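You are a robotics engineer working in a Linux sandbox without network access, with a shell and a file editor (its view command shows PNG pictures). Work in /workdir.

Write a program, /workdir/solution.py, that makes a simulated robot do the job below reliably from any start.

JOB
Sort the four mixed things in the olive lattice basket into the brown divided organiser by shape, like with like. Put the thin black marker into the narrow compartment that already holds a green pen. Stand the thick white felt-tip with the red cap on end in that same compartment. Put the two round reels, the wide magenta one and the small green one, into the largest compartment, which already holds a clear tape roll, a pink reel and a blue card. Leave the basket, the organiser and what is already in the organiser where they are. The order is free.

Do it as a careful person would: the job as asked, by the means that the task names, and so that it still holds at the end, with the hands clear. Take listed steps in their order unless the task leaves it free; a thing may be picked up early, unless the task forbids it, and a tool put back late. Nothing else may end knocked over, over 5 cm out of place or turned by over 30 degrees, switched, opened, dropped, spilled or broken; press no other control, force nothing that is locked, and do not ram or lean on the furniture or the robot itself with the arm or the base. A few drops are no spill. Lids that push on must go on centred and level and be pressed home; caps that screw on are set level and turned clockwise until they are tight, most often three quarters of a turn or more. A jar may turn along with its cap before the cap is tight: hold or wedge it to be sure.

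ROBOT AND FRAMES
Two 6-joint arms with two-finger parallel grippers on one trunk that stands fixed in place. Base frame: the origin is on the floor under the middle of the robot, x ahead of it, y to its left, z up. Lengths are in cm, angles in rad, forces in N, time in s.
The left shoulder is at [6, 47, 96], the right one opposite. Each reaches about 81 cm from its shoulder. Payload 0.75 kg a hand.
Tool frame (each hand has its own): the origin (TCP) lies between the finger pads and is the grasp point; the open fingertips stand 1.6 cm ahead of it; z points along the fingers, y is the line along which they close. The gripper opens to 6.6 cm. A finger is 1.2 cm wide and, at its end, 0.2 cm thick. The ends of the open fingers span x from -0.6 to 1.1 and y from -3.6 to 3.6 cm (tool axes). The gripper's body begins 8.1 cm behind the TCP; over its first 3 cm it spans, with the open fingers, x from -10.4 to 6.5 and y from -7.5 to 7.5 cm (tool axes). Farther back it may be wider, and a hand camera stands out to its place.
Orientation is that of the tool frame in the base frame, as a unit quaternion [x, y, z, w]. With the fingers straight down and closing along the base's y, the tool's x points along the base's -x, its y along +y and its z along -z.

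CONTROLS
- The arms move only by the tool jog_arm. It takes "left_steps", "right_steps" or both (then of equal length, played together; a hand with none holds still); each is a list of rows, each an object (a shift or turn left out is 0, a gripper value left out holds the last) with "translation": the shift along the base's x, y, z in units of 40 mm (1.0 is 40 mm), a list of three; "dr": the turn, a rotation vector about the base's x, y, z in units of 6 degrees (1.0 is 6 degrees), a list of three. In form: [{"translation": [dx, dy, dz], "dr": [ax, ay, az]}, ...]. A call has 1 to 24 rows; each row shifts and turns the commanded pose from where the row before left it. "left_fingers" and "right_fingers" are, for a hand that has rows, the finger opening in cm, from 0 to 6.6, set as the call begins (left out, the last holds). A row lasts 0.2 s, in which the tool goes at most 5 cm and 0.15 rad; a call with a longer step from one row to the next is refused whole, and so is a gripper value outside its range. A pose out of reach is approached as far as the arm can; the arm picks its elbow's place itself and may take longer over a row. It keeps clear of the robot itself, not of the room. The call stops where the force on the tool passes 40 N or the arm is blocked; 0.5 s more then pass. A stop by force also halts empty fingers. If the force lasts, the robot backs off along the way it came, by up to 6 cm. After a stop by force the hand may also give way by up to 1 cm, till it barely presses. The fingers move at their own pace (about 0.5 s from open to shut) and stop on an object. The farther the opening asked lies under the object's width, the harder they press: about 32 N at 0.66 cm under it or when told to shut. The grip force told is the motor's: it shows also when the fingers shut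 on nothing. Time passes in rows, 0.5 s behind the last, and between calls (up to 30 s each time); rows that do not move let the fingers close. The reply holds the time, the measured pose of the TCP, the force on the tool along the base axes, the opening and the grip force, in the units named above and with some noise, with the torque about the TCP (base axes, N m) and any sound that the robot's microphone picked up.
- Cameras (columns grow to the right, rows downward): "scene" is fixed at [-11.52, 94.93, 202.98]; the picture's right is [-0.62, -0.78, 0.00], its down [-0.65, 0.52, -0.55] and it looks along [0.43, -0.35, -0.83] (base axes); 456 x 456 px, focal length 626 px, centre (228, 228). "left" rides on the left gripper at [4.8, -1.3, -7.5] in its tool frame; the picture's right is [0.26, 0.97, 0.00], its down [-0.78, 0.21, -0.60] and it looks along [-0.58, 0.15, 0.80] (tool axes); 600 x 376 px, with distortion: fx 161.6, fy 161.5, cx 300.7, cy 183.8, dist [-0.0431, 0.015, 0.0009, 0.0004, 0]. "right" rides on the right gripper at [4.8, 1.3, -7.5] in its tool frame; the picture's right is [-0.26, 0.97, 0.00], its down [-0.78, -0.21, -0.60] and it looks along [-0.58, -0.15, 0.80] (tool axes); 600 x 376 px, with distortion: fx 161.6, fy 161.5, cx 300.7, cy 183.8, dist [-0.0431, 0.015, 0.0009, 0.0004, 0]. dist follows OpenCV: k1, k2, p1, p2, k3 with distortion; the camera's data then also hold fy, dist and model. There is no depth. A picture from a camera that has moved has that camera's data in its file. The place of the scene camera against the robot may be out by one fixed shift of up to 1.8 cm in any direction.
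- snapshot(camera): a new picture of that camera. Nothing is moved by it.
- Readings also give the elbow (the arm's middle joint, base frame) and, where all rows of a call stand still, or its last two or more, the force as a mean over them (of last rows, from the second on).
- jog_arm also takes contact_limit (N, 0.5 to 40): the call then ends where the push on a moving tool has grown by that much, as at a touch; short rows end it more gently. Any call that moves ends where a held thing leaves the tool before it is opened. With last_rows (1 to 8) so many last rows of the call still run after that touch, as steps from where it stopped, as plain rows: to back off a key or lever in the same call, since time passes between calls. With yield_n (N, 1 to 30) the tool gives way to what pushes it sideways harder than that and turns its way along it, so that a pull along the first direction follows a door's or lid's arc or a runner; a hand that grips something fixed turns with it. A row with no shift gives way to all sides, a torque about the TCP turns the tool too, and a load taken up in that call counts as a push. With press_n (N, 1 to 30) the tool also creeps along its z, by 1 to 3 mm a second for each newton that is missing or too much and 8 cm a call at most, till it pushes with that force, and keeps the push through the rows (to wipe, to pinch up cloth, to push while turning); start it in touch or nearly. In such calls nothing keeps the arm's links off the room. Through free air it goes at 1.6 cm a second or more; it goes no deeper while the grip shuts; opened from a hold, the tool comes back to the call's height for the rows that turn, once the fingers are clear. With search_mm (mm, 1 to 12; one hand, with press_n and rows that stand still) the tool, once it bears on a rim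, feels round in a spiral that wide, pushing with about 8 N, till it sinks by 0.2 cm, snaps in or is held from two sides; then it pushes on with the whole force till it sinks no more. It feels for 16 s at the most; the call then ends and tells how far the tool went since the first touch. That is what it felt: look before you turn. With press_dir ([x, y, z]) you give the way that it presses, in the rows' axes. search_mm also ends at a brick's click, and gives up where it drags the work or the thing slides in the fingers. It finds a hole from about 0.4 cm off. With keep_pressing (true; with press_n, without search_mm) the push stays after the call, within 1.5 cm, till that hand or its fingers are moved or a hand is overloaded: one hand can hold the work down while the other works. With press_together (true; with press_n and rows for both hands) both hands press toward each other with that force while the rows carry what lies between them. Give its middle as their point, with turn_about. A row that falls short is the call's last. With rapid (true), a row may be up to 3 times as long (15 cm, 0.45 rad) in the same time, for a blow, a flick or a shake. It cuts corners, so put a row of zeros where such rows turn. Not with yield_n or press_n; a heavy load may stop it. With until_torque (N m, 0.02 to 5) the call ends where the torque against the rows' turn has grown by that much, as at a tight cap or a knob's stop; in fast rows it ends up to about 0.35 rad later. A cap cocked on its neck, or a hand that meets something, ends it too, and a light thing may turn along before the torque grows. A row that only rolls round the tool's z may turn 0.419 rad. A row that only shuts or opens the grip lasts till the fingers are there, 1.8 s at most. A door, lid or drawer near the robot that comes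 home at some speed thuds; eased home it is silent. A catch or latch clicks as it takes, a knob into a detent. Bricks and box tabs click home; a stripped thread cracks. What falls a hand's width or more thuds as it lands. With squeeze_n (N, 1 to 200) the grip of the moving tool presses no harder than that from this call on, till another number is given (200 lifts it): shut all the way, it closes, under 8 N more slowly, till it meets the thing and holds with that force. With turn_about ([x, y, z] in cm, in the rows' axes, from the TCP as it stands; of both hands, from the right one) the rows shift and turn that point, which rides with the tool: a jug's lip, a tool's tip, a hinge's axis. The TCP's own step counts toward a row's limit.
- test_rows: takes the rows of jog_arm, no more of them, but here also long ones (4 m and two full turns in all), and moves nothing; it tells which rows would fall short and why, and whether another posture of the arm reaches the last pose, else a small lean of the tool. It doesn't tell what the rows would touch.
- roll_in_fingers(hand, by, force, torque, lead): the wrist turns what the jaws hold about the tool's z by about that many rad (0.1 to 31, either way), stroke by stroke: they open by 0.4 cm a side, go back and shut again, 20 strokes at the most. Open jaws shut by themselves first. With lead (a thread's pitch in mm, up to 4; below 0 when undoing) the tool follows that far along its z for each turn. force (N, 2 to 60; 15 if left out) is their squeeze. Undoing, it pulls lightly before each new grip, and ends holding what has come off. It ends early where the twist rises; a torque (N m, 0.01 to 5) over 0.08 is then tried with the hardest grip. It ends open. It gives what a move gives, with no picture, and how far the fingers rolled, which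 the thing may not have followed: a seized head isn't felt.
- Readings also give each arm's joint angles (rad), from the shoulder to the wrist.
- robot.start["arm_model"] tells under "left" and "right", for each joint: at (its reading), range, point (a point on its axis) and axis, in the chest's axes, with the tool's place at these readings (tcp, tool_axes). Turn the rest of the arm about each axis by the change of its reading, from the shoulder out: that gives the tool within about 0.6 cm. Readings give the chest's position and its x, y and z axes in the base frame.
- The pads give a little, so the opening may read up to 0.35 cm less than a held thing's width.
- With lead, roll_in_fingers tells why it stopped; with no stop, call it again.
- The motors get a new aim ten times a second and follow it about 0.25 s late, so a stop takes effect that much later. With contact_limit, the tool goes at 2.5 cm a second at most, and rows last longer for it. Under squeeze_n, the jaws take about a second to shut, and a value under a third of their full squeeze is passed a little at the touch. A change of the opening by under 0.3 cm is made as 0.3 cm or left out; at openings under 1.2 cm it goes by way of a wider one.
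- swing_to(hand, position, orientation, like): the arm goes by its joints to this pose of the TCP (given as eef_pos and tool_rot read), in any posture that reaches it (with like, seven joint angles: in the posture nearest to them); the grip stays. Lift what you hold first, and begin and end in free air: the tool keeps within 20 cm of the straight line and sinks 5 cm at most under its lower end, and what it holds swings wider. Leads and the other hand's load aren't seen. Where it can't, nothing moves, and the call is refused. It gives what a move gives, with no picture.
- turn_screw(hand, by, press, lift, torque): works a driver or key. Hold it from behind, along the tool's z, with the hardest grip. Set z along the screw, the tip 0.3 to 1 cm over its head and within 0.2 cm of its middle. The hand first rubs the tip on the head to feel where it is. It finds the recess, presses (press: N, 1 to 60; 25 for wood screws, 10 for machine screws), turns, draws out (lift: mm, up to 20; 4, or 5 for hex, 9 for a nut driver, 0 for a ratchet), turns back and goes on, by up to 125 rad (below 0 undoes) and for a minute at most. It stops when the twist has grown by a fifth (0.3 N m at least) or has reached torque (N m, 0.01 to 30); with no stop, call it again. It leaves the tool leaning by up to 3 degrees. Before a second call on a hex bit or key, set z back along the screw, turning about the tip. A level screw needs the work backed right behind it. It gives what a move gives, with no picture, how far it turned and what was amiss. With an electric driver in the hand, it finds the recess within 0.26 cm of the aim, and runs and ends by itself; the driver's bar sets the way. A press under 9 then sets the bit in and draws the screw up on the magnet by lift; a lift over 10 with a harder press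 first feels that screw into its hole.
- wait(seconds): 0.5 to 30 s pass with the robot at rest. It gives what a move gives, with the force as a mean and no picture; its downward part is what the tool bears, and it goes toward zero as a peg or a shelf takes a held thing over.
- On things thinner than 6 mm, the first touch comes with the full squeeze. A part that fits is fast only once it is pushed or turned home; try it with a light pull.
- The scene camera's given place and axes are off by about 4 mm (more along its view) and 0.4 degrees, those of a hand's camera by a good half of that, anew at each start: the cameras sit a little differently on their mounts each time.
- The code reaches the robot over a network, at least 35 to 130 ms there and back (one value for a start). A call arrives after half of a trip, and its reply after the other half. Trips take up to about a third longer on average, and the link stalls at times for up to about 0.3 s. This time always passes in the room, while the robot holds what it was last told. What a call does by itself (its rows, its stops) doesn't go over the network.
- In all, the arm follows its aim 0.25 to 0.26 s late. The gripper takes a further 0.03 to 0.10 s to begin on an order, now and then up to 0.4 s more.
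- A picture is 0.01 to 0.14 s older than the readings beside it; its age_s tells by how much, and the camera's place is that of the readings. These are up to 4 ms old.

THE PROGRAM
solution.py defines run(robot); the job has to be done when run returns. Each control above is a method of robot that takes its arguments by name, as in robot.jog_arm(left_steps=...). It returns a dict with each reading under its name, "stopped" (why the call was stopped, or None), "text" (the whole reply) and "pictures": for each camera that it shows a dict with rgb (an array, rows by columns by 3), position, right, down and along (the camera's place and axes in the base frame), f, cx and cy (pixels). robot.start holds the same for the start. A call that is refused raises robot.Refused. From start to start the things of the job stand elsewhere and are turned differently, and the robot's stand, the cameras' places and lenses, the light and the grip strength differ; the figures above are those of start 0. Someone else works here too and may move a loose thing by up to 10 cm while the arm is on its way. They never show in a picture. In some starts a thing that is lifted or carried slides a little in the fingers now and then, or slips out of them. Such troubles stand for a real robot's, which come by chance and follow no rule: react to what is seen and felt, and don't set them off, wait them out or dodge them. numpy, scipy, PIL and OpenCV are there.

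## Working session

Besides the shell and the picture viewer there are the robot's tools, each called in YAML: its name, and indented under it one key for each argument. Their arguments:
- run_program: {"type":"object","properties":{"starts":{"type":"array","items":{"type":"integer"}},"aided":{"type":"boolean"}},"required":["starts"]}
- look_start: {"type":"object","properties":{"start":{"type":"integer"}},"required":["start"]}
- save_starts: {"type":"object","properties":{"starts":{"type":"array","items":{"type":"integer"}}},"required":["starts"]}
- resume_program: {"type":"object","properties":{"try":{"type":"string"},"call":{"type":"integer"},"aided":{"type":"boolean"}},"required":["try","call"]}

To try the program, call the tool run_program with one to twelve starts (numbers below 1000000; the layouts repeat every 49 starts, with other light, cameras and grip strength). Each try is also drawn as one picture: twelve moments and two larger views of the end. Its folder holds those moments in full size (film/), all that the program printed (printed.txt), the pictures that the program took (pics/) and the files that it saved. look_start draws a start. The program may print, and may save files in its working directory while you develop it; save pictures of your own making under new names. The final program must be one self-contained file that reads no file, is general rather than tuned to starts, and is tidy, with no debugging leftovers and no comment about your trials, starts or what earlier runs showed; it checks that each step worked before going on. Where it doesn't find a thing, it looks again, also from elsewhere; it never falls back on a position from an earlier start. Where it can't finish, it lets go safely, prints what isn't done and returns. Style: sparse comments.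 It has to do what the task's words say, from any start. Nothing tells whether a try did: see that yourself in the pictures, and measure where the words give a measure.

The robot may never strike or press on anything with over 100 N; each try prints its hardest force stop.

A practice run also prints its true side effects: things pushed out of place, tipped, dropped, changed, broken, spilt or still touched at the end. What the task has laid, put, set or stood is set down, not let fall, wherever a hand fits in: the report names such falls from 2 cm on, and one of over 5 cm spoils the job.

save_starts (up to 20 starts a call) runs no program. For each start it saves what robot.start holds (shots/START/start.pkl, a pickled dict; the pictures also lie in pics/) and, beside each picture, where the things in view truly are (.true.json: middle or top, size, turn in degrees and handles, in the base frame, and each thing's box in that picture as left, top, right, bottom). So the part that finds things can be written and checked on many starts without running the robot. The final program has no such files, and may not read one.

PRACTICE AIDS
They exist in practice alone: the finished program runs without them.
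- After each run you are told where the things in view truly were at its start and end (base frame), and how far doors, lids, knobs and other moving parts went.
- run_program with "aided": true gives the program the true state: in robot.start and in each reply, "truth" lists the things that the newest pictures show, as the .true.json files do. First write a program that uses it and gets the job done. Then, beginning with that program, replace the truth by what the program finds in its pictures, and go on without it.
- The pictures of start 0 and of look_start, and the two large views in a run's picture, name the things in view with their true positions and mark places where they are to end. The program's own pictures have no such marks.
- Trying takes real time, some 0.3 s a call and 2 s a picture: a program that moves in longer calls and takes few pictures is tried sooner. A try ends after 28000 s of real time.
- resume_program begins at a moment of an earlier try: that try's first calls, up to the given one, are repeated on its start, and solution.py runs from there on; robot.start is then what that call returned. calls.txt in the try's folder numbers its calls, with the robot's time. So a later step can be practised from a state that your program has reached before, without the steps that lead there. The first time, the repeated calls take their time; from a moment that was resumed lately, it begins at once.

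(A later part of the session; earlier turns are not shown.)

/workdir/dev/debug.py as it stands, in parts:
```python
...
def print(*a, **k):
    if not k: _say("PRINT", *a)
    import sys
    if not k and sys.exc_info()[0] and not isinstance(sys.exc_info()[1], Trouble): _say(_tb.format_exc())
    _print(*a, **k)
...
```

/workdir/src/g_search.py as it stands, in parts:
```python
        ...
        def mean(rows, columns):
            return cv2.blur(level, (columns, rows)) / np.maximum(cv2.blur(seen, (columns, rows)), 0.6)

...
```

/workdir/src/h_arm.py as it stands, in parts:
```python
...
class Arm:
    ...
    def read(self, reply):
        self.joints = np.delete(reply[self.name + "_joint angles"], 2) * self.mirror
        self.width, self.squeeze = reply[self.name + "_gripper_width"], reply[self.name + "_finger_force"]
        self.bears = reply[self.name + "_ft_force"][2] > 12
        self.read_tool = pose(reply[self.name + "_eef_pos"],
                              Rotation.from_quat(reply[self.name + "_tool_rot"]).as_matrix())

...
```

```bash
cd /workdir && cut -c1-230 runs/024_start180/debug.txt | grep -v "reach z" | awk '$1>=745 && $1<=840' ; echo ......; cut -c1-230 runs/024_start180/debug.txt | grep -v "reach z" | awk '$1>=2440 && $1<=2725'
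```

```text
  753 c305 TRAVEL left [39.74 14.15 95.  ] z [ 0. -0. -1.] q [-0.71  0.43  1.33 -0.13  1.34  0.05] left [-0.04 -0.05 -0.09]
  755 c306    fingers 6.60 -> 6.57
  755 c307 VIEW 73 left [39.77 14.2  95.11]
  755 c307    track basket True [1.0] [37.31 13.34 76.06]  off [-3.54 -0.43  1.16  6.99  1.9  -2.63] 0.1s
  755 c307    track white felt-tip True [0.98] [39.74 14.16 77.19] err [-1.86  0.36 -0.01] tilt 0.0/0 off [-3.55 -0.44  1.16  6.96  1.86 -2.65] 0.1s
  755 c307    track black marker True [0.96] [43.54 14.43 76.83] err [-2.06  0.33  0.03] tilt 0.0/0 off [-3.55 -0.41  1.16  6.95  1.88 -2.66] 0.1s
  755 c307 GRIP white felt-tip 6.8 left [39.63 16.06 78.53] z [ 0.02 -0.5  -0.87] 3.1 0.9s
  755 c307 GRIP white felt-tip 0.1 left [39.78 12.97 78.53] z [-0.02  0.37 -0.93] 3.1 0.0s
  755 c307 LAYBY 5.0 [31.81 25.   78.48] 7.6s
  768 c308 TRAVEL left [39.63 16.06 85.53] z [ 0.02 -0.5  -0.87] q [-0.49  0.36  1.87 -0.82  0.67  1.52] left [-0.38 -0.04 -0.63]
  769 c309    fingers 3.10 -> 3.08
  770 c311 VIEW 74 left [39.71 16.17 85.55]
  770 c311    track white felt-tip True [0.94] [39.75 14.14 77.19] err [-1.85  0.34 -0.01] tilt 0.1/0 off [-3.17 -0.94  1.85  6.98  1.25 -2.48] 0.1s
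  770 c311    track black marker True [1.0] [43.6  14.4  76.82] err [-2.    0.3   0.02] tilt 0.0/0 off [-3.2  -0.98  1.85  7.02  1.26 -2.35] 0.1s
  773 c313 VIEW 75 left [39.98 15.84 81.62]
  773 c313    track white felt-tip True [0.91] [39.78 14.11 77.19] err [-1.82  0.31 -0.01] tilt 0.1/0 off [-3.22 -0.9   1.89  6.93  1.3  -2.22] 0.1s
  780 c318    fingers 0.00 -> 1.57
  783 c320 VIEW 76 left [39.83 15.89 85.56]
  783 c320    held True 0.93 ['0.93/0.13', '0.93/0.16'] was [-0.82  0.    2.19] [-0.87 -0.    0.5 ] now [-0.77 -0.02  2.07] [-0.86 -0.01  0.5 ] w 1.57 err [-1.61  0.39 -0.04] tilt 0.3/0
  783 c320 TAKEN white felt-tip
  783 c320 STATE stow
  783 c320 PLAN cost 4.2 tilt 69 z [-0.27  0.89 -0.36] [[-10.0, 0.3, 9.9], [-10.0, 0.3, 7.7], [-10.0, 0.6, 5.9], [-10.8, -1.8, 0.9]]
  796 c323 TRAVEL left [44.2  -2.13 93.98] z [ 0.27 -0.89 -0.36] q [-0.7   0.57  1.61 -2.06  0.5  -1.02] left [ 0.1 -0.2  0.4]
  796 c324 VIEW 77 left [44.02 -2.03 93.63]
  796 c324    held True 0.76 ['0.76/0.03', '0.76/0.03'] was [-0.77 -0.02  2.07] [-0.86 -0.01  0.5 ] now [-0.78 -0.04  2.08] [-0.86 -0.02  0.5 ] w 1.57 err [-2.14  0.17  0.05] tilt 79.9/99
  796 c324    track organiser False [0.5, None] [34.38 -4.51 76.01]  off [-3.22 -0.9   1.89  6.93  1.3  -2.22] 0.1s
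  796 c324 DESCEND False
  796 c325 VIEW 78 left [44.02 -2.03 93.62]
  796 c325    held True 0.77 ['0.77/0.01', '0.77/0.01'] was [-0.78 -0.04  2.08] [-0.86 -0.02  0.5 ] now [-0.78 -0.05  2.09] [-0.86 -0.02  0.5 ] w 1.57 err [-2.14  0.17  0.04] tilt 79.9/99
  796 c325    track organiser False [0.49, None] [34.38 -4.51 76.01]  off [-3.22 -0.9   1.89  6.93  1.3  -2.22] 0.1s
  796 c325    find_container organiser False [None, 0.22, 0.26, 0.29] [34.38 -4.51 76.01]  off [-3.22 -0.9   1.89  6.93  1.3  -2.22] 4.9s
  809 c328 VIEW 79 scene 
  809 c328    find_container organiser True [0.82, 0.48, 0.31, 0.34] [34.34 -4.45 76.  ]   4.7s
  821 c330 TRAVEL right [34.34 -4.45 95.  ] z [ 0.  0. -1.] q [ 0.99  0.58  1.11 -0.04  1.49 -0.  ] left [0.1  0.16 0.51]
  821 c331 VIEW 80 right [34.27 -4.71 94.52]
  821 c331    track organiser True [0.79, 0.79] [34.34 -4.46 76.  ]  off [-0.32 -0.27  0.13  2.58 -1.72  0.37] 0.3s
  821 c331 PLAN cost 4.2 tilt 69 z [-0.27  0.89 -0.36] [[-10.0, 0.3, 9.9], [-10.0, 0.3, 7.7], [-10.0, 0.6, 5.9], [-10.8, -1.8, 0.9]]
  836 c335 TRAVEL left [44.17 -2.03 93.96] z [ 0.27 -0.89 -0.36] q [-0.7   0.57  1.6  -2.04  0.5  -1.02] left [-0.11  0.07  0.37]
  836 c336 VIEW 81 left [44.2  -2.27 93.61]
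  836 c336    held True 0.77 ['0.77/0.01', '0.77/0.01'] was [-0.78 -0.05  2.09] [-0.86 -0.02  0.5 ] now [-0.78 -0.05  2.08] [-0.86 -0.02  0.5 ] w 1.57 err [-2.15  0.14  0.02] tilt 80.2/99
  836 c336    track organiser False [0.47, None] [34.34 -4.46 76.  ]  off [-3.22 -0.9   1.89  6.93  1.3  -2.22] 0.1s
  836 c336 DESCEND False
  836 c337 VIEW 82 left [44.2  -2.27 93.62]
  836 c337    held True 0.77 ['0.77/0.00', '0.77/0.08'] was [-0.78 -0.05  2.08] [-0.86 -0.02  0.5 ] now [-0.79 -0.05  2.08] [-0.86 -0.02  0.5 ] w 1.57 err [-2.15  0.14  0.03] tilt 80.2/99
  836 c337    track organiser False [0.45, None] [34.34 -4.46 76.  ]  off [-3.22 -0.9   1.89  6.93  1.3  -2.22] 0.1s
  836 c337    find_container organiser False [None, 0.28, None, 0.3] [34.34 -4.46 76.  ]  off [-3.22 -0.9   1.89  6.93  1.3  -2.22] 4.5s
......
 2446 c902 STATE let_go
 2448 c903    fingers 1.80 -> 1.76
 2448 c903 LET GO [-10.49  -0.31   7.03] 
 2451 c905 DESCEND True
 2451 c905 STATE check
 2466 c909 TRAVEL right [36.38 -6.72 95.  ] z [ 0.06  0.08 -1.  ] q [ 0.93  0.48  1.27 -0.05  1.33  0.01] left [0.08 0.11 0.51]
 2466 c910 VIEW 238 right [36.34 -6.91 94.47]
 2466 c910    track organiser True [0.51, 0.77] [34.35 -4.61 76.  ]  off [-0.34 -0.29  0.32  2.64 -1.61  0.29] 0.4s
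 2466 c910    find_settled magenta reel True [0.91, 0.85] [38.43 -4.55 77.4 ] err [ 0.23  0.95 -0.1 ] tilt 0.1/2 off [-0.35 -0.27  0.28  2.62 -1.63  0.29] 0.3s
 2466 c910    find_settled green reel True [1.0, 1.0] [38.59 -5.52 79.2 ] err [ 0.19  0.78 -0.1 ] tilt 0.1/2 off [-0.36 -0.25  0.25  2.61 -1.64  0.28] 0.3s
 2466 c910    find_thing black marker True ['c0.44/0.41/0.35/0.26', 0.78, 0.88, None, 0.63] [39.26  8.89 76.83] err [-5.24 12.59 -3.27] tilt 0.0/124 off [-0.36 -0.26  0.28  2.6  -1.61  0.25] 0.2s
 2466 c910 CHECK [('magenta', (array([-3.8,  0.3,  0.9]), 'yaw', -174.0, 'tilt', 2)), ('green', (array([-4. ,  1.1,  2.7]), 'yaw', -24.0, 'tilt', 2))]
 2466 c910 STATE sort_one
 2480 c914 TRAVEL left [39.26  8.89 95.  ] z [ 0. -0. -1.] q [-0.8   0.56  1.11 -0.12  1.45  0.04] left [-0.1  -0.05  0.11]
 2482 c915    fingers 6.60 -> 6.61
 2482 c916    MOVED green pen [-0.4 -1.1 -0.4]
 2482 c916 VIEW 239 left [39.44  8.87 94.93]
 2482 c916    track organiser True [0.82, 0.85] [34.33 -4.6  76.  ]  off [-2.97 -0.24  0.46  8.58  1.34 -2.95] 0.4s
 2482 c916    track basket True [0.36, 0.97] [39.3  14.44 76.11]  off [-2.86 -0.2   0.55  8.29  1.2  -2.87] 0.2s
 2482 c916    track white felt-tip True [0.93] [38.13 16.6  77.22] err [0.03 0.3  0.12] tilt 0.1/54 off [-2.87 -0.23  0.73  8.3   0.6  -2.65] 0.1s
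 2482 c916    track black marker False [0.03, 0.03] [40.93 10.   76.84] err [-3.57 13.7  -3.26] tilt 0.0/124 off [-2.87 -0.23  0.73  8.3   0.6  -2.65] 0.2s
 2482 c916    find_thing black marker False ['c0.33/0.26/0.25/0.24', None, 0.73, None, None, 'c0.43/0.41/0.38/0.32', None, 0.73] None  off [-2.87 -0.23  0.73  8.3   0.6  -2.65] 0.8s
 2497 c920 TRAVEL right [40.62 -8.21 95.  ] z [ 0.13  0.15 -0.98] q [ 0.85  0.47  1.3  -0.04  1.21  0.  ] left [-0.01  0.1   0.36]
 2497 c921 VIEW 240 right [40.67 -8.39 94.63]
 2497 c921    track organiser True [0.75, 0.74] [34.39 -4.85 75.99]  off [-0.4  -0.27  0.44  2.41 -1.44  0.32] 0.4s
 2497 c921    find_thing black marker False ['c0.22/0.19/0.18/0.18', 0.39, 0.31, 0.23, 0.27, 'c0.42/0.39/0.38/0.32', 0.39, 0.31] None  off [-0.4  -0.27  0.44  2.41 -1.44  0.32] 1.2s
 2510 c924 TRAVEL left [39.5  14.24 95.  ] z [ 0. -0. -1.] q [-0.73  0.41  1.35 -0.14  1.36  0.05] left [-0.01  0.15 -0.32]
 2510 c925 VIEW 241 left [39.56 14.07 95.28]
 2510 c925    track basket True [0.99] [39.47 14.25 76.1 ]  off [-2.87 -0.2   0.68  8.23  0.5  -2.65] 0.1s
 2510 c925    find_thing black marker False ['c0.31/0.28/0.27/0.25', None, None, None, None, 'c0.42/0.32/0.31/0.28', None, None] None  off [-2.87 -0.2   0.68  8.23  0.5  -2.65] 0.8s
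 2523 c928 TRAVEL right [34.4  -4.83 95.  ] z [ 0.  0. -1.] q [ 0.98  0.56  1.12 -0.04  1.48 -0.  ] left [0.04 0.16 0.16]
 2523 c929 VIEW 242 right [34.42 -5.07 94.84]
 2523 c929    track organiser True [0.78, 0.78] [34.38 -4.85 75.99]  off [-0.42 -0.36  0.42  2.4  -1.41  0.43] 0.4s
 2523 c929    find_thing black marker False ['c0.63/0.61/0.48/0.34', 0.44, 0.42, 0.42, 0.21, 'c0.59/0.58/0.45/0.34', 0.44, 0.42] None  off [-0.42 -0.36  0.42  2.4  -1.41  0.43] 1.2s
 2532 c932 VIEW 243 scene 
 2539 c934 TRAVEL left [52.15 10.35 95.  ] z [ 0.3  -0.24 -0.92] q [-0.62  0.58  1.11 -0.14  1.03  0.06] left [-0.09 -0.08 -0.25]
 2539 c935 VIEW 244 left [52.27 10.42 95.26]
 2539 c935    find_thing black marker False ['c0.34/0.33/0.30/0.29', 'c0.44/0.37/0.36/0.34', None, 0.66, 0.62, 0.43, 'c0.73/0.61/0.57/0.50', None] None  off [-2.87 -0.2   0.68  8.23  0.49 -2.64] 1.2s
 2543 c936 TRAVEL left [31.05 11.09 95.  ] z [ 0. -0. -1.] q [-0.91  0.34  1.52 -0.15  1.3   0.04] left [ 0.04 -0.15  1.15]
 2543 c937 VIEW 245 left [31.05 11.22 93.84]
 2543 c937    track basket True [1.0] [39.44 14.25 76.11]  off [-2.81 -0.06  0.71  8.1   0.36 -2.49] 0.1s
 2543 c937    find_thing black marker False ['c0.36/0.31/0.31/0.29', 0.16, 0.35, None, None, 'c0.35/0.29/0.27/0.26', 0.16, 0.35] None  off [-2.81 -0.06  0.71  8.1   0.36 -2.49] 1.0s
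 2556 c940 TRAVEL right [ 52.67 -11.09  95.  ] z [ 0.38  0.29 -0.88] q [ 0.67  0.53  1.28 -0.05  0.87 -0.  ] left [0.15 0.09 0.55]
 2556 c941 VIEW 246 right [ 52.54 -11.23  94.42]
 2556 c941    find_thing black marker False ['c0.35/0.30/0.29/0.27', None, 0.62, 0.6, 0.59, 'c0.43/0.35/0.34/0.30', None, 0.62] None  off [-0.4  -0.36  0.42  2.41 -1.41  0.43] 1.1s
 2571 c945 TRAVEL left [45.49 13.5  95.  ] z [ 0.15 -0.13 -0.98] q [-0.66  0.46  1.29 -0.15  1.18  0.06] left [0.02 0.24 0.17]
 2571 c946 VIEW 247 left [45.49 13.25 94.82]
 2571 c946    track basket True [0.97] [39.46 14.24 76.11]  off [-2.73 -0.06  0.68  8.29  0.35 -2.27] 0.1s
 2571 c946    find_thing black marker True ['c0.45/0.41/0.40/0.33', 0.3, 0.8, None, 0.46, 'c0.44/0.38/0.37/0.36', 0.3, 0.8] [65.91 21.31 77.55] err [21.41 25.01 -2.55] tilt 6.9/124 off [-2.74 -0.06  0.68  8.29  0.34 -2.27] 0.6s
 2571 c946    track white felt-tip True [0.99] [38.14 16.59 77.22] err [0.04 0.29 0.12] tilt 0.1/54 off [-2.74 -0.06  0.68  8.23  0.39 -2.32] 0.1s
 2571 c946 GRIP black marker 4.6 left [63.11 22.89 79.25] z [ 0.45 -0.26 -0.85] 2.3600000000000003 1.1s
 2571 c946 GRIP black marker 3.0 left [63.3  22.78 79.26] z [ 0.34 -0.2  -0.92] 2.3600000000000003 0.0s
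 2571 c946 LAYBY 3.2 [40.06 12.07 78.46] 1.3s
 2577 c947 TRAVEL left [63.11 22.89 86.25] z [ 0.45 -0.26 -0.85] q [-0.32  0.71  1.24 -0.27  0.63  0.28] left [-0.38 -0.22 -0.03]
 2579 c948    fingers 2.36 -> 2.36
 2580 c950 VIEW 248 left [62.98 22.89 86.02]
 2580 c950    track black marker True [0.63, 0.55] [65.53 21.2  77.82] err [21.03 24.9  -2.28] tilt 5.9/124 off [-2.68 -0.09  0.63  8.17  0.28 -2.3 ] 0.2s
 2583 c953 VIEW 249 left [62.79 22.77 82.47]
 2583 c953    track black marker False [0.48, 0.62] [65.53 21.2  77.82] err [21.03 24.9  -2.28] tilt 5.9/124 off [-2.68 -0.09  0.63  8.17  0.28 -2.3 ] 0.2s
 2583 c953 take TROUBLE the black marker seems to have been moved
 2583 c953 PRINT Note: the black marker seems to have been moved.
 2586 c954 STATE sort_one
 2588 c955 TRAVEL left [58.38 24.3  95.  ] z [ 0.36 -0.15 -0.92] q [-0.36  0.51  1.25 -0.16  0.96  0.06] left [ 0.01  0.07 -0.17]
 2590 c956    fingers 6.60 -> 6.61
 2590 c957 VIEW 250 left [58.33 24.21 95.32]
 2590 c957    track black marker True [0.73, 0.73] [65.49 21.2  77.82] err [20.99 24.9  -2.28] tilt 6.4/124 off [-2.7  -0.06  0.67  7.65  0.55 -2.23] 0.2s
 2590 c957 GRIP black marker 4.6 left [62.76 22.83 79.53] z [ 0.45 -0.27 -0.85] 2.3600000000000003 1.2s
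 2590 c957 GRIP black marker 2.9 left [62.95 22.72 79.54] z [ 0.34 -0.21 -0.92] 2.3600000000000003 0.0s
 2590 c957 LAYBY 3.2 [40.06 12.07 78.46] 1.2s
 2594 c958 TRAVEL left [62.76 22.83 86.53] z [ 0.45 -0.27 -0.85] q [-0.33  0.7   1.26 -0.29  0.63  0.29] left [-0.16  0.06 -0.14]
 2596 c959    fingers 2.36 -> 2.32
 2596 c960 VIEW 251 left [63.09 22.74 86.65]
 2596 c960    track black marker True [0.66, 0.67] [65.44 21.18 77.84] err [20.94 24.88 -2.26] tilt 6.4/124 off [-2.53 -0.09  0.63  7.58  0.37 -2.05] 0.2s
 2599 c963 VIEW 252 left [62.81 22.73 82.67]
 2599 c963    track black marker True [0.41, 0.66] [66.7  21.16 77.84] err [22.2  24.86 -2.26] tilt 6.4/124 off [-2.55 -0.08  0.67  7.58  0.4  -2.08] 0.2s
 2610 c971    fingers 0.00 -> 0.52
 2612 c972    fingers 2.36 -> 2.32
 2612 c972 take TROUBLE the fingers missed the black marker
 2612 c972 PRINT Note: the fingers missed the black marker.
 2614 c973 STATE sort_one
 2616 c974 TRAVEL left [59.53 24.22 95.  ] z [ 0.36 -0.15 -0.92] q [-0.36  0.55  1.18 -0.13  0.99  0.04] left [ 0.09  0.06 -0.19]
 2618 c975    fingers 6.60 -> 6.57
 2618 c976 VIEW 253 left [59.46 24.1  95.44]
 2618 c976    track black marker False [0.35, 0.49] [66.7  21.16 77.84] err [22.2  24.86 -2.26] tilt 6.4/124 off [-2.55 -0.08  0.67  7.58  0.4  -2.08] 0.2s
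 2618 c976    find_thing black marker True ['c0.42/0.39/0.36/0.34', 0.77, 0.81, 0.92, 0.51] [80.72  4.97 76.53] err [36.22  8.67 -3.57] tilt 0.0/124 off [-2.56  0.01  0.78  7.63  1.2  -1.79] 0.3s
 2618 c976 GRIP black marker 25.0 0.0s
 2618 c976 GRIP black marker 25.0 0.0s
 2618 c976 PRINT Note: there is no safe grip on the black marker.
 2618 c976 STATE sort_one
 2621 c977 TRAVEL left [38.04 16.62 95.  ] z [ 0. -0. -1.] q [-0.71  0.31  1.51 -0.13  1.29  0.03] left [ 0.2  -0.32  0.26]
 2621 c978 VIEW 254 left [37.87 16.94 94.73]
 2621 c978    track basket True [0.99] [39.32 14.28 76.1 ]  off [-2.55  0.07  0.59  7.69  0.68 -1.85] 0.1s
 2621 c978    track white felt-tip True [0.98] [38.02 16.66 77.21] err [-0.08  0.36  0.11] tilt 0.1/54 off [-2.51  0.08  0.45  7.64  0.71 -1.95] 0.1s
 2621 c978 GRIP white felt-tip 5.2 left [35.62 14.55 78.54] z [ 0.28  0.25 -0.93] 3.1 0.9s
 2628 c979 TRAVEL left [35.62 14.55 85.54] z [ 0.28  0.25 -0.93] q [-0.95  0.46  1.65  0.29  1.07 -1.9 ] left [-0.21  0.57 -0.21]
 2629 c980    fingers 3.10 -> 3.08
 2630 c982 VIEW 255 left [35.61 14.47 85.48]
 2630 c982    track white felt-tip True [0.92] [38.02 16.67 77.21] err [-0.08  0.37  0.11] tilt 0.1/54 off [-2.45 -0.05  0.32  7.55  0.98 -2.36] 0.1s
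 2630 c982    track basket True [0.56, 0.79] [38.93 14.11 76.11]  off [-2.44  0.07  0.32  7.61  0.94 -2.35] 0.2s
 2632 c984 VIEW 256 left [35.05 14.41 81.49]
 2632 c984    track white felt-tip True [0.9] [37.65 16.51 77.21] err [-0.45  0.21  0.11] tilt 0.1/54 off [-2.4   0.01  0.34  7.54  0.91 -2.29] 0.1s
 2642 c991    fingers 0.00 -> 1.67
 2644 c993 VIEW 257 left [35.02 14.59 85.46]
 2644 c993    held True 0.53 ['0.68/0.18', '0.75/0.27'] was [-2.52  0.    2.35] [ 0.93 -0.   -0.37] now [-2.52  0.    2.35] [ 0.93 -0.   -0.37] w 1.67 err [-0.46  0.22  0.13] tilt 0.2/54
 2644 c993 TAKEN white felt-tip
 2644 c993 STATE stow
 2644 c993 PLAN cost 4.1 tilt 77 z [-0.3   0.93 -0.22] [[-10.0, 0.3, 9.9], [-10.0, 0.3, 7.7], [-10.0, 0.6, 5.9], [-10.8, -1.8, 0.9]]
 2653 c995 TRAVEL left [44.23 -2.18 95.45] z [ 0.3  -0.93 -0.22] q [-0.72  0.56  1.67 -2.36  0.64 -0.72] left [ 0.3   0.37 -0.27]
 2653 c996 VIEW 258 left [43.89 -2.67 95.75]
 2653 c996    held True 0.90 ['0.90/0.18', '0.93/0.27'] was [-2.52  0.    2.35] [ 0.93 -0.   -0.37] now [-2.7 -0.   2.4] [ 0.92  0.01 -0.38] w 1.67 err [-0.88  0.43 -0.16] tilt 78.3/94
 2653 c996    track organiser True [0.67, None] [34.25 -4.77 75.99]  off [-1.95  0.23 -0.27  6.81  1.01 -1.  ] 0.1s
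 2660 c1002 VIEW 259 left [43.99 -2.3  93.39]
 2660 c1002    held True 0.90 ['0.90/0.04', '0.92/0.11'] was [-2.7 -0.   2.4] [ 0.92  0.01 -0.38] now [-2.72  0.01  2.43] [ 0.93  0.01 -0.38] w 1.67 err [-0.22  0.51  0.13] tilt 79.1/91
 2660 c1002    track organiser True [0.68, None] [34.24 -4.78 75.99]  off [-1.89  0.23 -0.28  6.82  1.01 -1.  ] 0.1s
 2667 c1009 VIEW 260 left [43.96 -2.59 91.58]
 2667 c1009    held True 0.89 ['0.90/0.03', '0.91/0.07'] was [-2.72  0.01  2.43] [ 0.93  0.01 -0.38] now [-2.74  0.02  2.45] [ 0.93  0.01 -0.38] w 1.67 err [-0.15  0.51 -0.01] tilt 79.3/91
 2667 c1009    track organiser True [0.7, None] [34.23 -4.77 75.99]  off [-1.82  0.24 -0.33  6.74  1.09 -1.08] 0.1s
 2674 c1016 VIEW 261 left [44.45 -2.63 89.77]
 2674 c1016    held True 0.85 ['0.86/0.01', '0.87/0.04'] was [-2.74  0.02  2.45] [ 0.93  0.01 -0.38] now [-2.74  0.03  2.45] [ 0.93  0.   -0.37] w 1.67 err [-0.07  0.56  0.18] tilt 79.3/91
 2674 c1016    track organiser True [0.73, None] [34.22 -4.77 75.99]  off [-1.79  0.26 -0.34  6.73  1.06 -1.1 ] 0.1s
 2683 c1023 STATE let_go
 2685 c1024    fingers 2.82 -> 2.77
 2685 c1024 LET GO [-11.25  -3.2   10.51] 
 2687 c1025 DESCEND True
 2687 c1025 STATE check
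 2702 c1029 TRAVEL right [37.99 -6.34 95.  ] z [ 0.06  0.08 -1.  ] q [ 0.91  0.53  1.19 -0.04  1.36 -0.01] left [-0.02 -0.01  0.22]
 2702 c1030 VIEW 262 right [38.04 -6.41 94.79]
 2702 c1030    track organiser True [0.75, 0.75] [34.22 -4.77 75.99]  off [-0.31 -0.39  0.44  2.46 -1.37  0.25] 0.3s
 2702 c1030    find_settled magenta reel True [0.9, 0.89] [38.14 -4.85 77.39] err [-0.06  0.65 -0.11] tilt 0.3/2 off [-0.31 -0.38  0.43  2.46 -1.38  0.24] 0.2s
 2702 c1030    find_settled green reel True [1.0, 1.0] [38.42 -5.67 79.2 ] err [ 0.02  0.63 -0.1 ] tilt 0.3/2 off [-0.31 -0.38  0.44  2.45 -1.39  0.24] 0.2s
 2702 c1030    find_settled white felt-tip True [0.81, 0.79, 0.24, 0.37, 0.17] [45.61 -1.49 83.16] err [ 0.21  0.71 -0.24] tilt 78.1/90 off [-0.31 -0.41  0.48  2.45 -1.4   0.27] 0.7s
 2702 c1030 CHECK [('magenta', (array([-3.8,  0.3,  0.9]), 'yaw', -174.0, 'tilt', 2)), ('green', (array([-4. ,  1.1,  2.7]), 'yaw', -24.0, 'tilt', 2)), ('red', (array([-11. ,  -3. ,   6.8]), 'yaw', -95.0, 'tilt', 90))]
 2702 c1030 STATE sort_one
 2717 c1034 TRAVEL left [67.37 12.57 95.  ] z [ 0.68 -0.38 -0.62] q [-0.48  0.77  0.97 -0.11  0.47  0.02] left [-0.29  0.12 -0.92]
 2719 c1035    fingers 6.60 -> 6.59
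 2719 c1036 VIEW 263 left [67.67 12.34 95.89]
 2719 c1036    track black marker True [0.74, 0.74] [81.06  5.06 76.53] err [37.06  7.66 -3.97] tilt 0.0/96 off [-2.18 -0.14 -0.62  5.96 -0.45 -1.05] 0.2s
 2719 c1036 GRIP black marker 25.0 0.0s
 2719 c1036 GRIP black marker 25.0 0.0s
 2719 c1036 PRINT Note: there is no safe grip on the black marker.
 2719 c1036 STATE sort_one
 2721 c1037 TRAVEL left [67.39 12.7  95.  ] z [ 0.68 -0.38 -0.62] q [-0.47  0.77  1.01 -0.12  0.49  0.02] left [ 0.15 -0.15  0.19]
 2721 c1038 VIEW 264 left [67.26 12.83 94.76]
 2721 c1038    track black marker False [0.25, 0.68] [81.06  5.06 76.53] err [37.06  7.66 -3.97] tilt 0.0/96 off [-2.18 -0.14 -0.62  5.96 -0.45 -1.05] 0.2s
 2721 c1038    find_thing black marker False ['c0.59/0.45/0.44/0.42', None, 0.51, 0.69, 0.6, 'c0.48/0.43/0.42/0.42', None, 0.51] None  off [-2.18 -0.14 -0.62  5.96 -0.45 -1.05] 0.7s
 2723 c1039 TRAVEL left [67.39 12.7  95.  ] z [ 0.68 -0.38 -0.62] q [-0.47  0.77  1.01 -0.09  0.48  0.01] left [ 0.01 -0.18  0.11]
 2723 c1040 VIEW 265 left [67.41 12.85 94.88]
 2723 c1040    find_thing black marker False ['c0.60/0.48/0.47/0.46', None, 0.51, 0.7, 0.51, 'c0.47/0.45/0.42/0.41', None, 0.51] None  off [-2.18 -0.14 -0.62  5.96 -0.45 -1.05] 0.9s
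```

```bash
cd /workdir && cat > /tmp/st.py <<'E'
import glob,re,numpy as np,collections
rows=[]
for f in sorted(glob.glob('runs/0[12][1489]_*/debug.txt')):
    if f[5:8] not in('018','019','021','024'): continue
    L=open(f).read().split('\n');held=None
    for i,l in enumerate(L):
        m=re.search('TAKEN (.*)',l)
        if m: held=m.group(1)
        if 'LET GO' in l: held=None
        if held and 'track organiser' in l and ' held ' in L[i-1]:
            m=re.search(r'organiser (\w+) (\[.*?\])',l);ms=[x for x in eval(m.group(2)) if isinstance(x,float)]
            top='TRAVEL' in ''.join(L[i-4:i])
            rows.append((f[5:-10],held,top,m.group(1),max(ms) if ms else None))
for h in ('magenta reel','green reel','white felt-tip','black marker'):
  for top in (True,False):
    r=[x for x in rows if x[1]==h and x[2]==top and '180' not in x[0]]
    v=np.array([x[4] for x in r if x[4] is not None])
    print(h,top,len(r),'none',sum(x[4] is None for x in r),np.histogram(v,[0,.4,.5,.6,.65,.7,.75,.8,.85,.9,1.1])[0],[(x[0],x[4]) for x in r if x[4] is not None and x[4]<.72 and top])
E
python /tmp/st.py
```

```text
magenta reel True 47 none 0 [ 0  0  0  0  0  0  4  2  8 33] []
magenta reel False 98 none 0 [ 0  0  0  0  0  1  1  9 25 62] []
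green reel True 54 none 2 [ 3  0  0  0  1  0  1 10 15 22] [('019_start57', 0.69), ('019_start82', 0.27), ('019_start82', 0.26), ('019_start82', 0.22)]
green reel False 100 none 0 [ 3  0  0  0  1  1  7 25 38 25] []
white felt-tip True 44 none 1 [ 4  0  0  4  1  0  1  1  2 30] [('019_start82', 0.25), ('019_start82', 0.26), ('019_start82', 0.25), ('019_start82', 0.26), ('021_start131', 0.61), ('021_start131', 0.63), ('021_start131', 0.69), ('021_start131', 0.64), ('021_start131', 0.63)]
white felt-tip False 112 none 0 [ 5  1  4  5  4  2  1  2 17 71] []
black marker True 53 none 0 [ 8  0  0  1  3  2  3  1  9 26] [('019_start82', 0.31), ('019_start82', 0.37), ('019_start82', 0.25), ('019_start82', 0.33), ('019_start82', 0.26), ('019_start82', 0.22), ('019_start82', 0.23), ('019_start82', 0.29), ('021_start119', 0.68), ('021_start131', 0.63), ('021_start91', 0.65), ('024_start100', 0.68)]
black marker False 106 none 0 [ 8  0  0  0  0  0  1  9 22 66] []
```

```bash
cd /workdir && cat > /tmp/st.py <<'E'
import glob,re,numpy as np,collections
np.set_printoptions(precision=1,suppress=True,linewidth=170)
R=[]
for f in sorted(glob.glob('runs/0*/debug.txt')):
    if f[5:8] not in('018','019','021','024'): continue
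    L=open(f).read().split('\n');off=collections.defaultdict(list);err=collections.defaultdict(list);who=None
    for l in L:
        m=re.search(r'VIEW \d+ (\w+)',l)
        if m: who=m.group(1)
        m=re.search(r'off \[(.*?)\]',l)
        if m: off[who].append(np.array(m.group(1).split(),float))
        m=re.search(r'track .* True .*err \[(.*?)\]',l)
        if m: err[who].append(np.array(m.group(1).split(),float))
    for w in off:
        o=np.array(off[w])
        if len(o)>30: R.append(o[-1]);print(f[5:-10],w,'first',o[0],'mid',o[len(o)//2],'last',o[-1],'err',np.median(err[w],0)[:2] if err[w] else '')
print(np.sqrt(np.mean(np.square(R),0)))
E
python /tmp/st.py
```

```text
018_start11 right first [ 0.5 -0.1 -0.1  0.1  2.   0.2] mid [ 1.   0.  -0.3  0.1  2.7  2.4] last [ 0.9 -0.1  0.1  0.2  2.4  1.7] err [-0.6  1.1]
018_start12 right first [ 0.7 -0.1 -0.3 -1.6 -0.7  1.4] mid [ 0.8 -0.2 -0.4 -1.6 -0.3  1.6] last [ 0.7 -0.1 -0.4 -1.6 -0.1  0.9] err [ 0.2 -0.1]
018_start13 right first [ 1.1 -0.4  0.2 -1.1 -0.4 -3. ] mid [ 1.5 -0.4 -0.  -1.4 -0.2 -2.8] last [ 1.6 -0.7  0.4 -1.6 -0.6 -3.2] err [0.4 0.9]
018_start14 right first [-1.3  0.1 -0.4  1.8  0.4  2.3] mid [-1.4  0.1 -0.6  2.2  0.8  1.8] last [-1.3  0.3 -0.7  1.9  0.5  2.4] err [-0.1 -0.5]
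018_start4 left first [ 0.8 -0.1  0.1 -4.8 -0.2 -0.8] mid [ 1.6 -0.5  0.5 -5.6 -0.1  0.5] last [ 1.5 -0.5  0.6 -5.5 -0.2  0.1] err [-0.1 -0.7]
018_start5 left first [-0.9 -0.1  0.   1.5 -1.4 -2.4] mid [-0.8 -0.2 -0.   1.7 -0.8 -2.2] last [-0.9 -0.5  0.5  1.6 -1.1 -1.7] err [0.3 0. ]
018_start6 right first [ 0.3 -0.1 -0.2  1.6 -0.6 -0.3] mid [ 0.1 -0.1 -0.2  1.7  0.4 -4.5] last [ 0.7 -0.7  0.7  1.3 -0.3 -4.5] err [0.3 0.8]
018_start9 left first [ 1.2 -0.3  0.2 -2.5 -0.8  0.4] mid [ 1.2 -0.5  0.6 -3.  -1.1 -0. ] last [ 1.1 -0.6  0.5 -2.6 -1.1 -0.2] err [0.1 0. ]
019_start52 right first [0. 0. 0. 0. 0. 0.] mid [-1.   0.1 -0.5  2.4 -2.4  0.1] last [-0.8  0.4 -0.8  2.6 -2.  -0.1] err [1.4 0.9]
019_start52 left first [ 0.2 -0.1 -0.2  0.4 -1.3 -0.8] mid [ 1.5 -0.8  0.9 -3.  -1.1 -0.1] last [ 1.4 -0.3  0.4 -2.9 -2.   0.2] err [1.1 0.8]
019_start57 right first [-0.1 -0.1 -0.2  1.4 -1.7 -0.2] mid [-0.2 -0.4 -0.   1.8 -1.1 -0.7] last [ 0.  -0.3 -0.1  1.6 -1.4 -1.2] err [0.2 0.4]
019_start57 left first [0.3 0.1 0.1 1.9 1.5 0.7] mid [1.2 0.  0.2 0.8 2.4 2.4] last [ 0.9 -0.1 -0.5  1.2  2.  -0.4] err [0.3 0.7]
019_start69 right first [-1.7 -0.4  0.   3.1  1.4  0.3] mid [-1.9 -0.6  0.2  4.2  1.4  0.1] last [-1.8 -0.6  0.2  4.2  1.2 -0.3] err [-0.  -0.1]
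019_start69 left first [-0.2 -0.  -0.1 -1.6 -0.9 -0.1] mid [ 0.3 -0.1  0.1 -2.5 -0.8 -0.3] last [ 0.2 -0.7  0.9 -3.6 -2.2 -0.5] err [ 0.1 -0.2]
019_start70 right first [-0.2 -0.7 -0.3  1.7  0.7 -2. ] mid [-1.  -0.3  0.   2.2  0.5 -2.4] last [-0.9 -0.8  0.7  2.4 -0.6 -3.3] err [-0.3  0.1]
019_start72 left first [-0.8  0.5 -0.4  1.5  0.5  3.7] mid [-0.1  0.4 -0.8  0.8  1.4  5.3] last [-0.5 -0.1  0.3  0.8  0.9  5.2] err [-0.2 -0.3]
019_start74 right first [-1.7 -0.5 -0.   1.8 -1.5 -1.6] mid [-0.8 -0.6  0.1  2.  -1.1 -0.5] last [-0.3 -0.7  0.3  1.3 -1.   0.3] err [ 0.8 -0.2]
019_start74 left first [-0.2  0.2 -0.1  0.7 -2.1  2.2] mid [ 0.2  0.2 -0.6 -0.6 -1.6  3.7] last [-0.4  1.6 -0.8  0.8 -2.5  4.1] err [ 0.7 -0.2]
019_start77 right first [ 0.6  0.1 -0.1 -3.1 -0.8 -3.5] mid [ 1.6  0.1 -0.3 -3.5 -0.2 -2.8] last [ 1.5  0.8 -0.9 -3.2 -0.  -3. ] err [-0.4  0. ]
019_start77 left first [ 0.2 -0.   0.1 -0.1  1.8 -0.4] mid [ 0.9  0.7 -1.4 -1.2  3.8  0.4] last [ 0.8 -0.  -0.3 -1.   3.3  0.4] err [-0.5 -0.3]
019_start82 right first [-0.1 -0.3  0.2  2.4 -0.7  0.7] mid [ 0.  -0.1  0.2  2.6 -0.9  0.9] last [ 0.  -0.1  0.2  2.4 -0.9  0.8] err [-0.6  0.7]
019_start82 left first [0.1 0.2 0.2 3.1 1.1 0.2] mid [ 0.5 -1.9  3.4  6.2  2.2  0.7] last [ 2.3 -4.8  8.7  9.3  0.1  1.5] err [-0.7  2.9]
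021_start101 right first [ 0.4 -0.5  0.4  2.7 -2.4  1.2] mid [ 0.  -0.6  0.5  2.8 -2.7  0.5] last [ 0.2 -0.4  0.3  2.5 -2.5  0.5] err [-0.2  0.8]
021_start119 right first [-0.7  0.2 -0.5  1.6 -0.9 -2.1] mid [-1.4  0.5 -1.   2.9  0.2 -3. ] last [-1.  -0.1 -0.   2.1 -0.7 -2.4] err [ 0.1 -0.2]
021_start123 right first [-1.2 -0.5  0.   1.7 -1.7 -1.8] mid [-0.8 -0.9  0.6  1.9 -1.7 -1.5] last [-0.7 -0.9  0.6  1.7 -1.7 -0.8] err [0.5 0.1]
021_start123 left first [-0.1  0.1 -0.1  1.  -1.4  1.8] mid [ 0.3  0.  -0.3  0.4 -0.6  2.7] last [ 0.3 -0.3  0.2  0.2 -0.4  2.8] err [0.6 0.2]
021_start126 left first [ 0.2 -0.1 -0.1  0.1  0.4 -0.2] mid [ 0.7  1.1 -1.7 -0.8  2.9  1.1] last [ 1.2  0.1 -0.4 -1.1  2.5  0.2] err [ 0.  -0.4]
021_start131 right first [-0.6 -0.3  0.3  2.  -0.4  0.5] mid [-0.1 -0.4  0.6  2.2 -0.8  1. ] last [-0.1 -0.2  0.5  2.2 -0.9  0.4] err [-0.1  0.4]
021_start131 left first [0.2 0.2 0.1 2.8 0.4 0.1] mid [-2.2  0.3 -0.1  6.8  1.6 -1.1] last [-2.2 -0.1  0.4  6.8  1.1 -1.1] err [-0.4  0.4]
021_start51 right first [ 1.   0.2 -0.2 -2.5 -1.3 -0.8] mid [ 1.4 -0.4  0.4 -2.7 -0.7 -0.4] last [ 1.5 -0.4  0.5 -3.1 -0.9 -0.2] err [-0.2  0.1]
021_start51 left first [-0.  -0.2 -0.1 -0.4  1.1  0.8] mid [ 1.1 -0.3 -0.  -2.2  1.2  1.7] last [ 1.1 -0.3 -0.1 -2.2  1.1  2.1] err [-0.1  0.3]
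021_start91 right first [ 0.1 -0.2  0.1 -1.2 -1.9 -4.2] mid [ 0.8 -0.3  0.  -1.2 -1.2 -3.8] last [ 1.1 -0.1 -0.2 -1.4 -1.3 -3.7] err [0.4 0.1]
021_start91 left first [ 0.   0.1 -0.1  1.1 -1.2 -0. ] mid [-0.1 -0.  -0.1  1.2 -1.2 -0.1] last [-0.1 -0.8  0.7  1.2 -1.1 -0.9] err [0.4 0.2]
021_start95 right first [-0.4 -0.2 -0.1  2.4 -0.7  0.1] mid [-0.7 -0.5  0.3  1.9 -0.8  0.1] last [-0.5 -0.5  0.4  1.4 -0.9 -0.1] err [0.1 0.2]
021_start95 left first [-0.1 -0.2 -0.1  0.8  0.3  0.7] mid [-0.2 -0.5  0.8  1.1 -0.9  0.9] last [-0.6 -0.8  1.2  0.2 -1.4  0. ] err [0.  0.3]
024_start100 right first [ 1.   0.2 -0.2 -2.  -1.4  0.3] mid [ 1.4  0.2 -0.4 -3.1 -0.4 -0.3] last [ 1.6  0.1 -0.3 -2.9 -0.5 -0.3] err [-0.2  0.1]
024_start100 left first [-0.1 -0.1 -0.  -0.5  0.8  1.1] mid [ 1.1 -0.3  0.2 -2.5  1.1  2. ] last [ 1.1 -0.9  1.  -2.8  0.2  1.9] err [-0.1  0.2]
024_start106 right first [-0.  -0.6  0.4  1.2 -0.9 -0.2] mid [ 0.4 -1.   0.9  0.9 -0.9 -0.2] last [ 0.2 -1.   1.3  1.4 -1.8 -0.4] err [-0.5  0.2]
024_start106 left first [ 0.1 -0.1  0.1  0.6  2.2  1.4] mid [ 0.3 -0.2 -0.1  0.4  3.   1.1] last [ 0.3 -0.5  0.5  0.3  2.5  0.6] err [-0.6  0.3]
024_start118 right first [-0.3 -0.3 -0.   3.9  1.3  1.4] mid [-1.6 -0.4  0.4  4.4  0.9  0.3] last [-1.9 -0.5  0.2  4.8  1.  -0.4] err [-0.3  0.1]
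024_start118 left first [-0.2 -0.3 -0.1 -1.5  0.7 -0.4] mid [ 0.5 -1.1  1.4 -2.5 -0.5  0.4] last [ 0.5 -1.8  2.  -4.1 -0.7  0.2] err [-0.3  0.1]
024_start121 left first [0. 0. 0. 0. 0. 0.] mid [ 0.5  0.2 -0.6 -0.4  1.8  5.6] last [ 0.3 -0.6  0.8  0.2  0.8  5.5] err [-0.3  0.2]
024_start144 right first [-0.6 -0.1 -0.4  2.5 -0.7 -0.2] mid [-0.5 -0.2 -0.1  1.6 -0.3  0.4] last [-0.6 -0.6  0.6  1.6 -1.   0.1] err [0.3 0. ]
024_start144 left first [-0.1 -0.2 -0.1  0.6  0.1  0.7] mid [ 0.1 -0.6  0.5  0.2 -1.5  0.5] last [-0.4 -0.8  0.8  0.7 -1.4  0.1] err [0.3 0.1]
024_start180 right first [-0.5 -0.1 -0.1  2.5 -1.5  0.5] mid [-0.3 -0.3  0.2  2.7 -1.7  0.3] last [-0.3 -0.5  0.5  2.6 -1.4  0.2] err 
024_start180 left first [0. 0. 0. 0. 0. 0.] mid [-3.4 -1.1  2.7  7.2  0.3 -1.9] last [-2.   0.5 -0.3  6.   0.7 -1.1] err [-1.6  0.3]
[1.1 0.9 1.4 3.  1.4 2. ]
```

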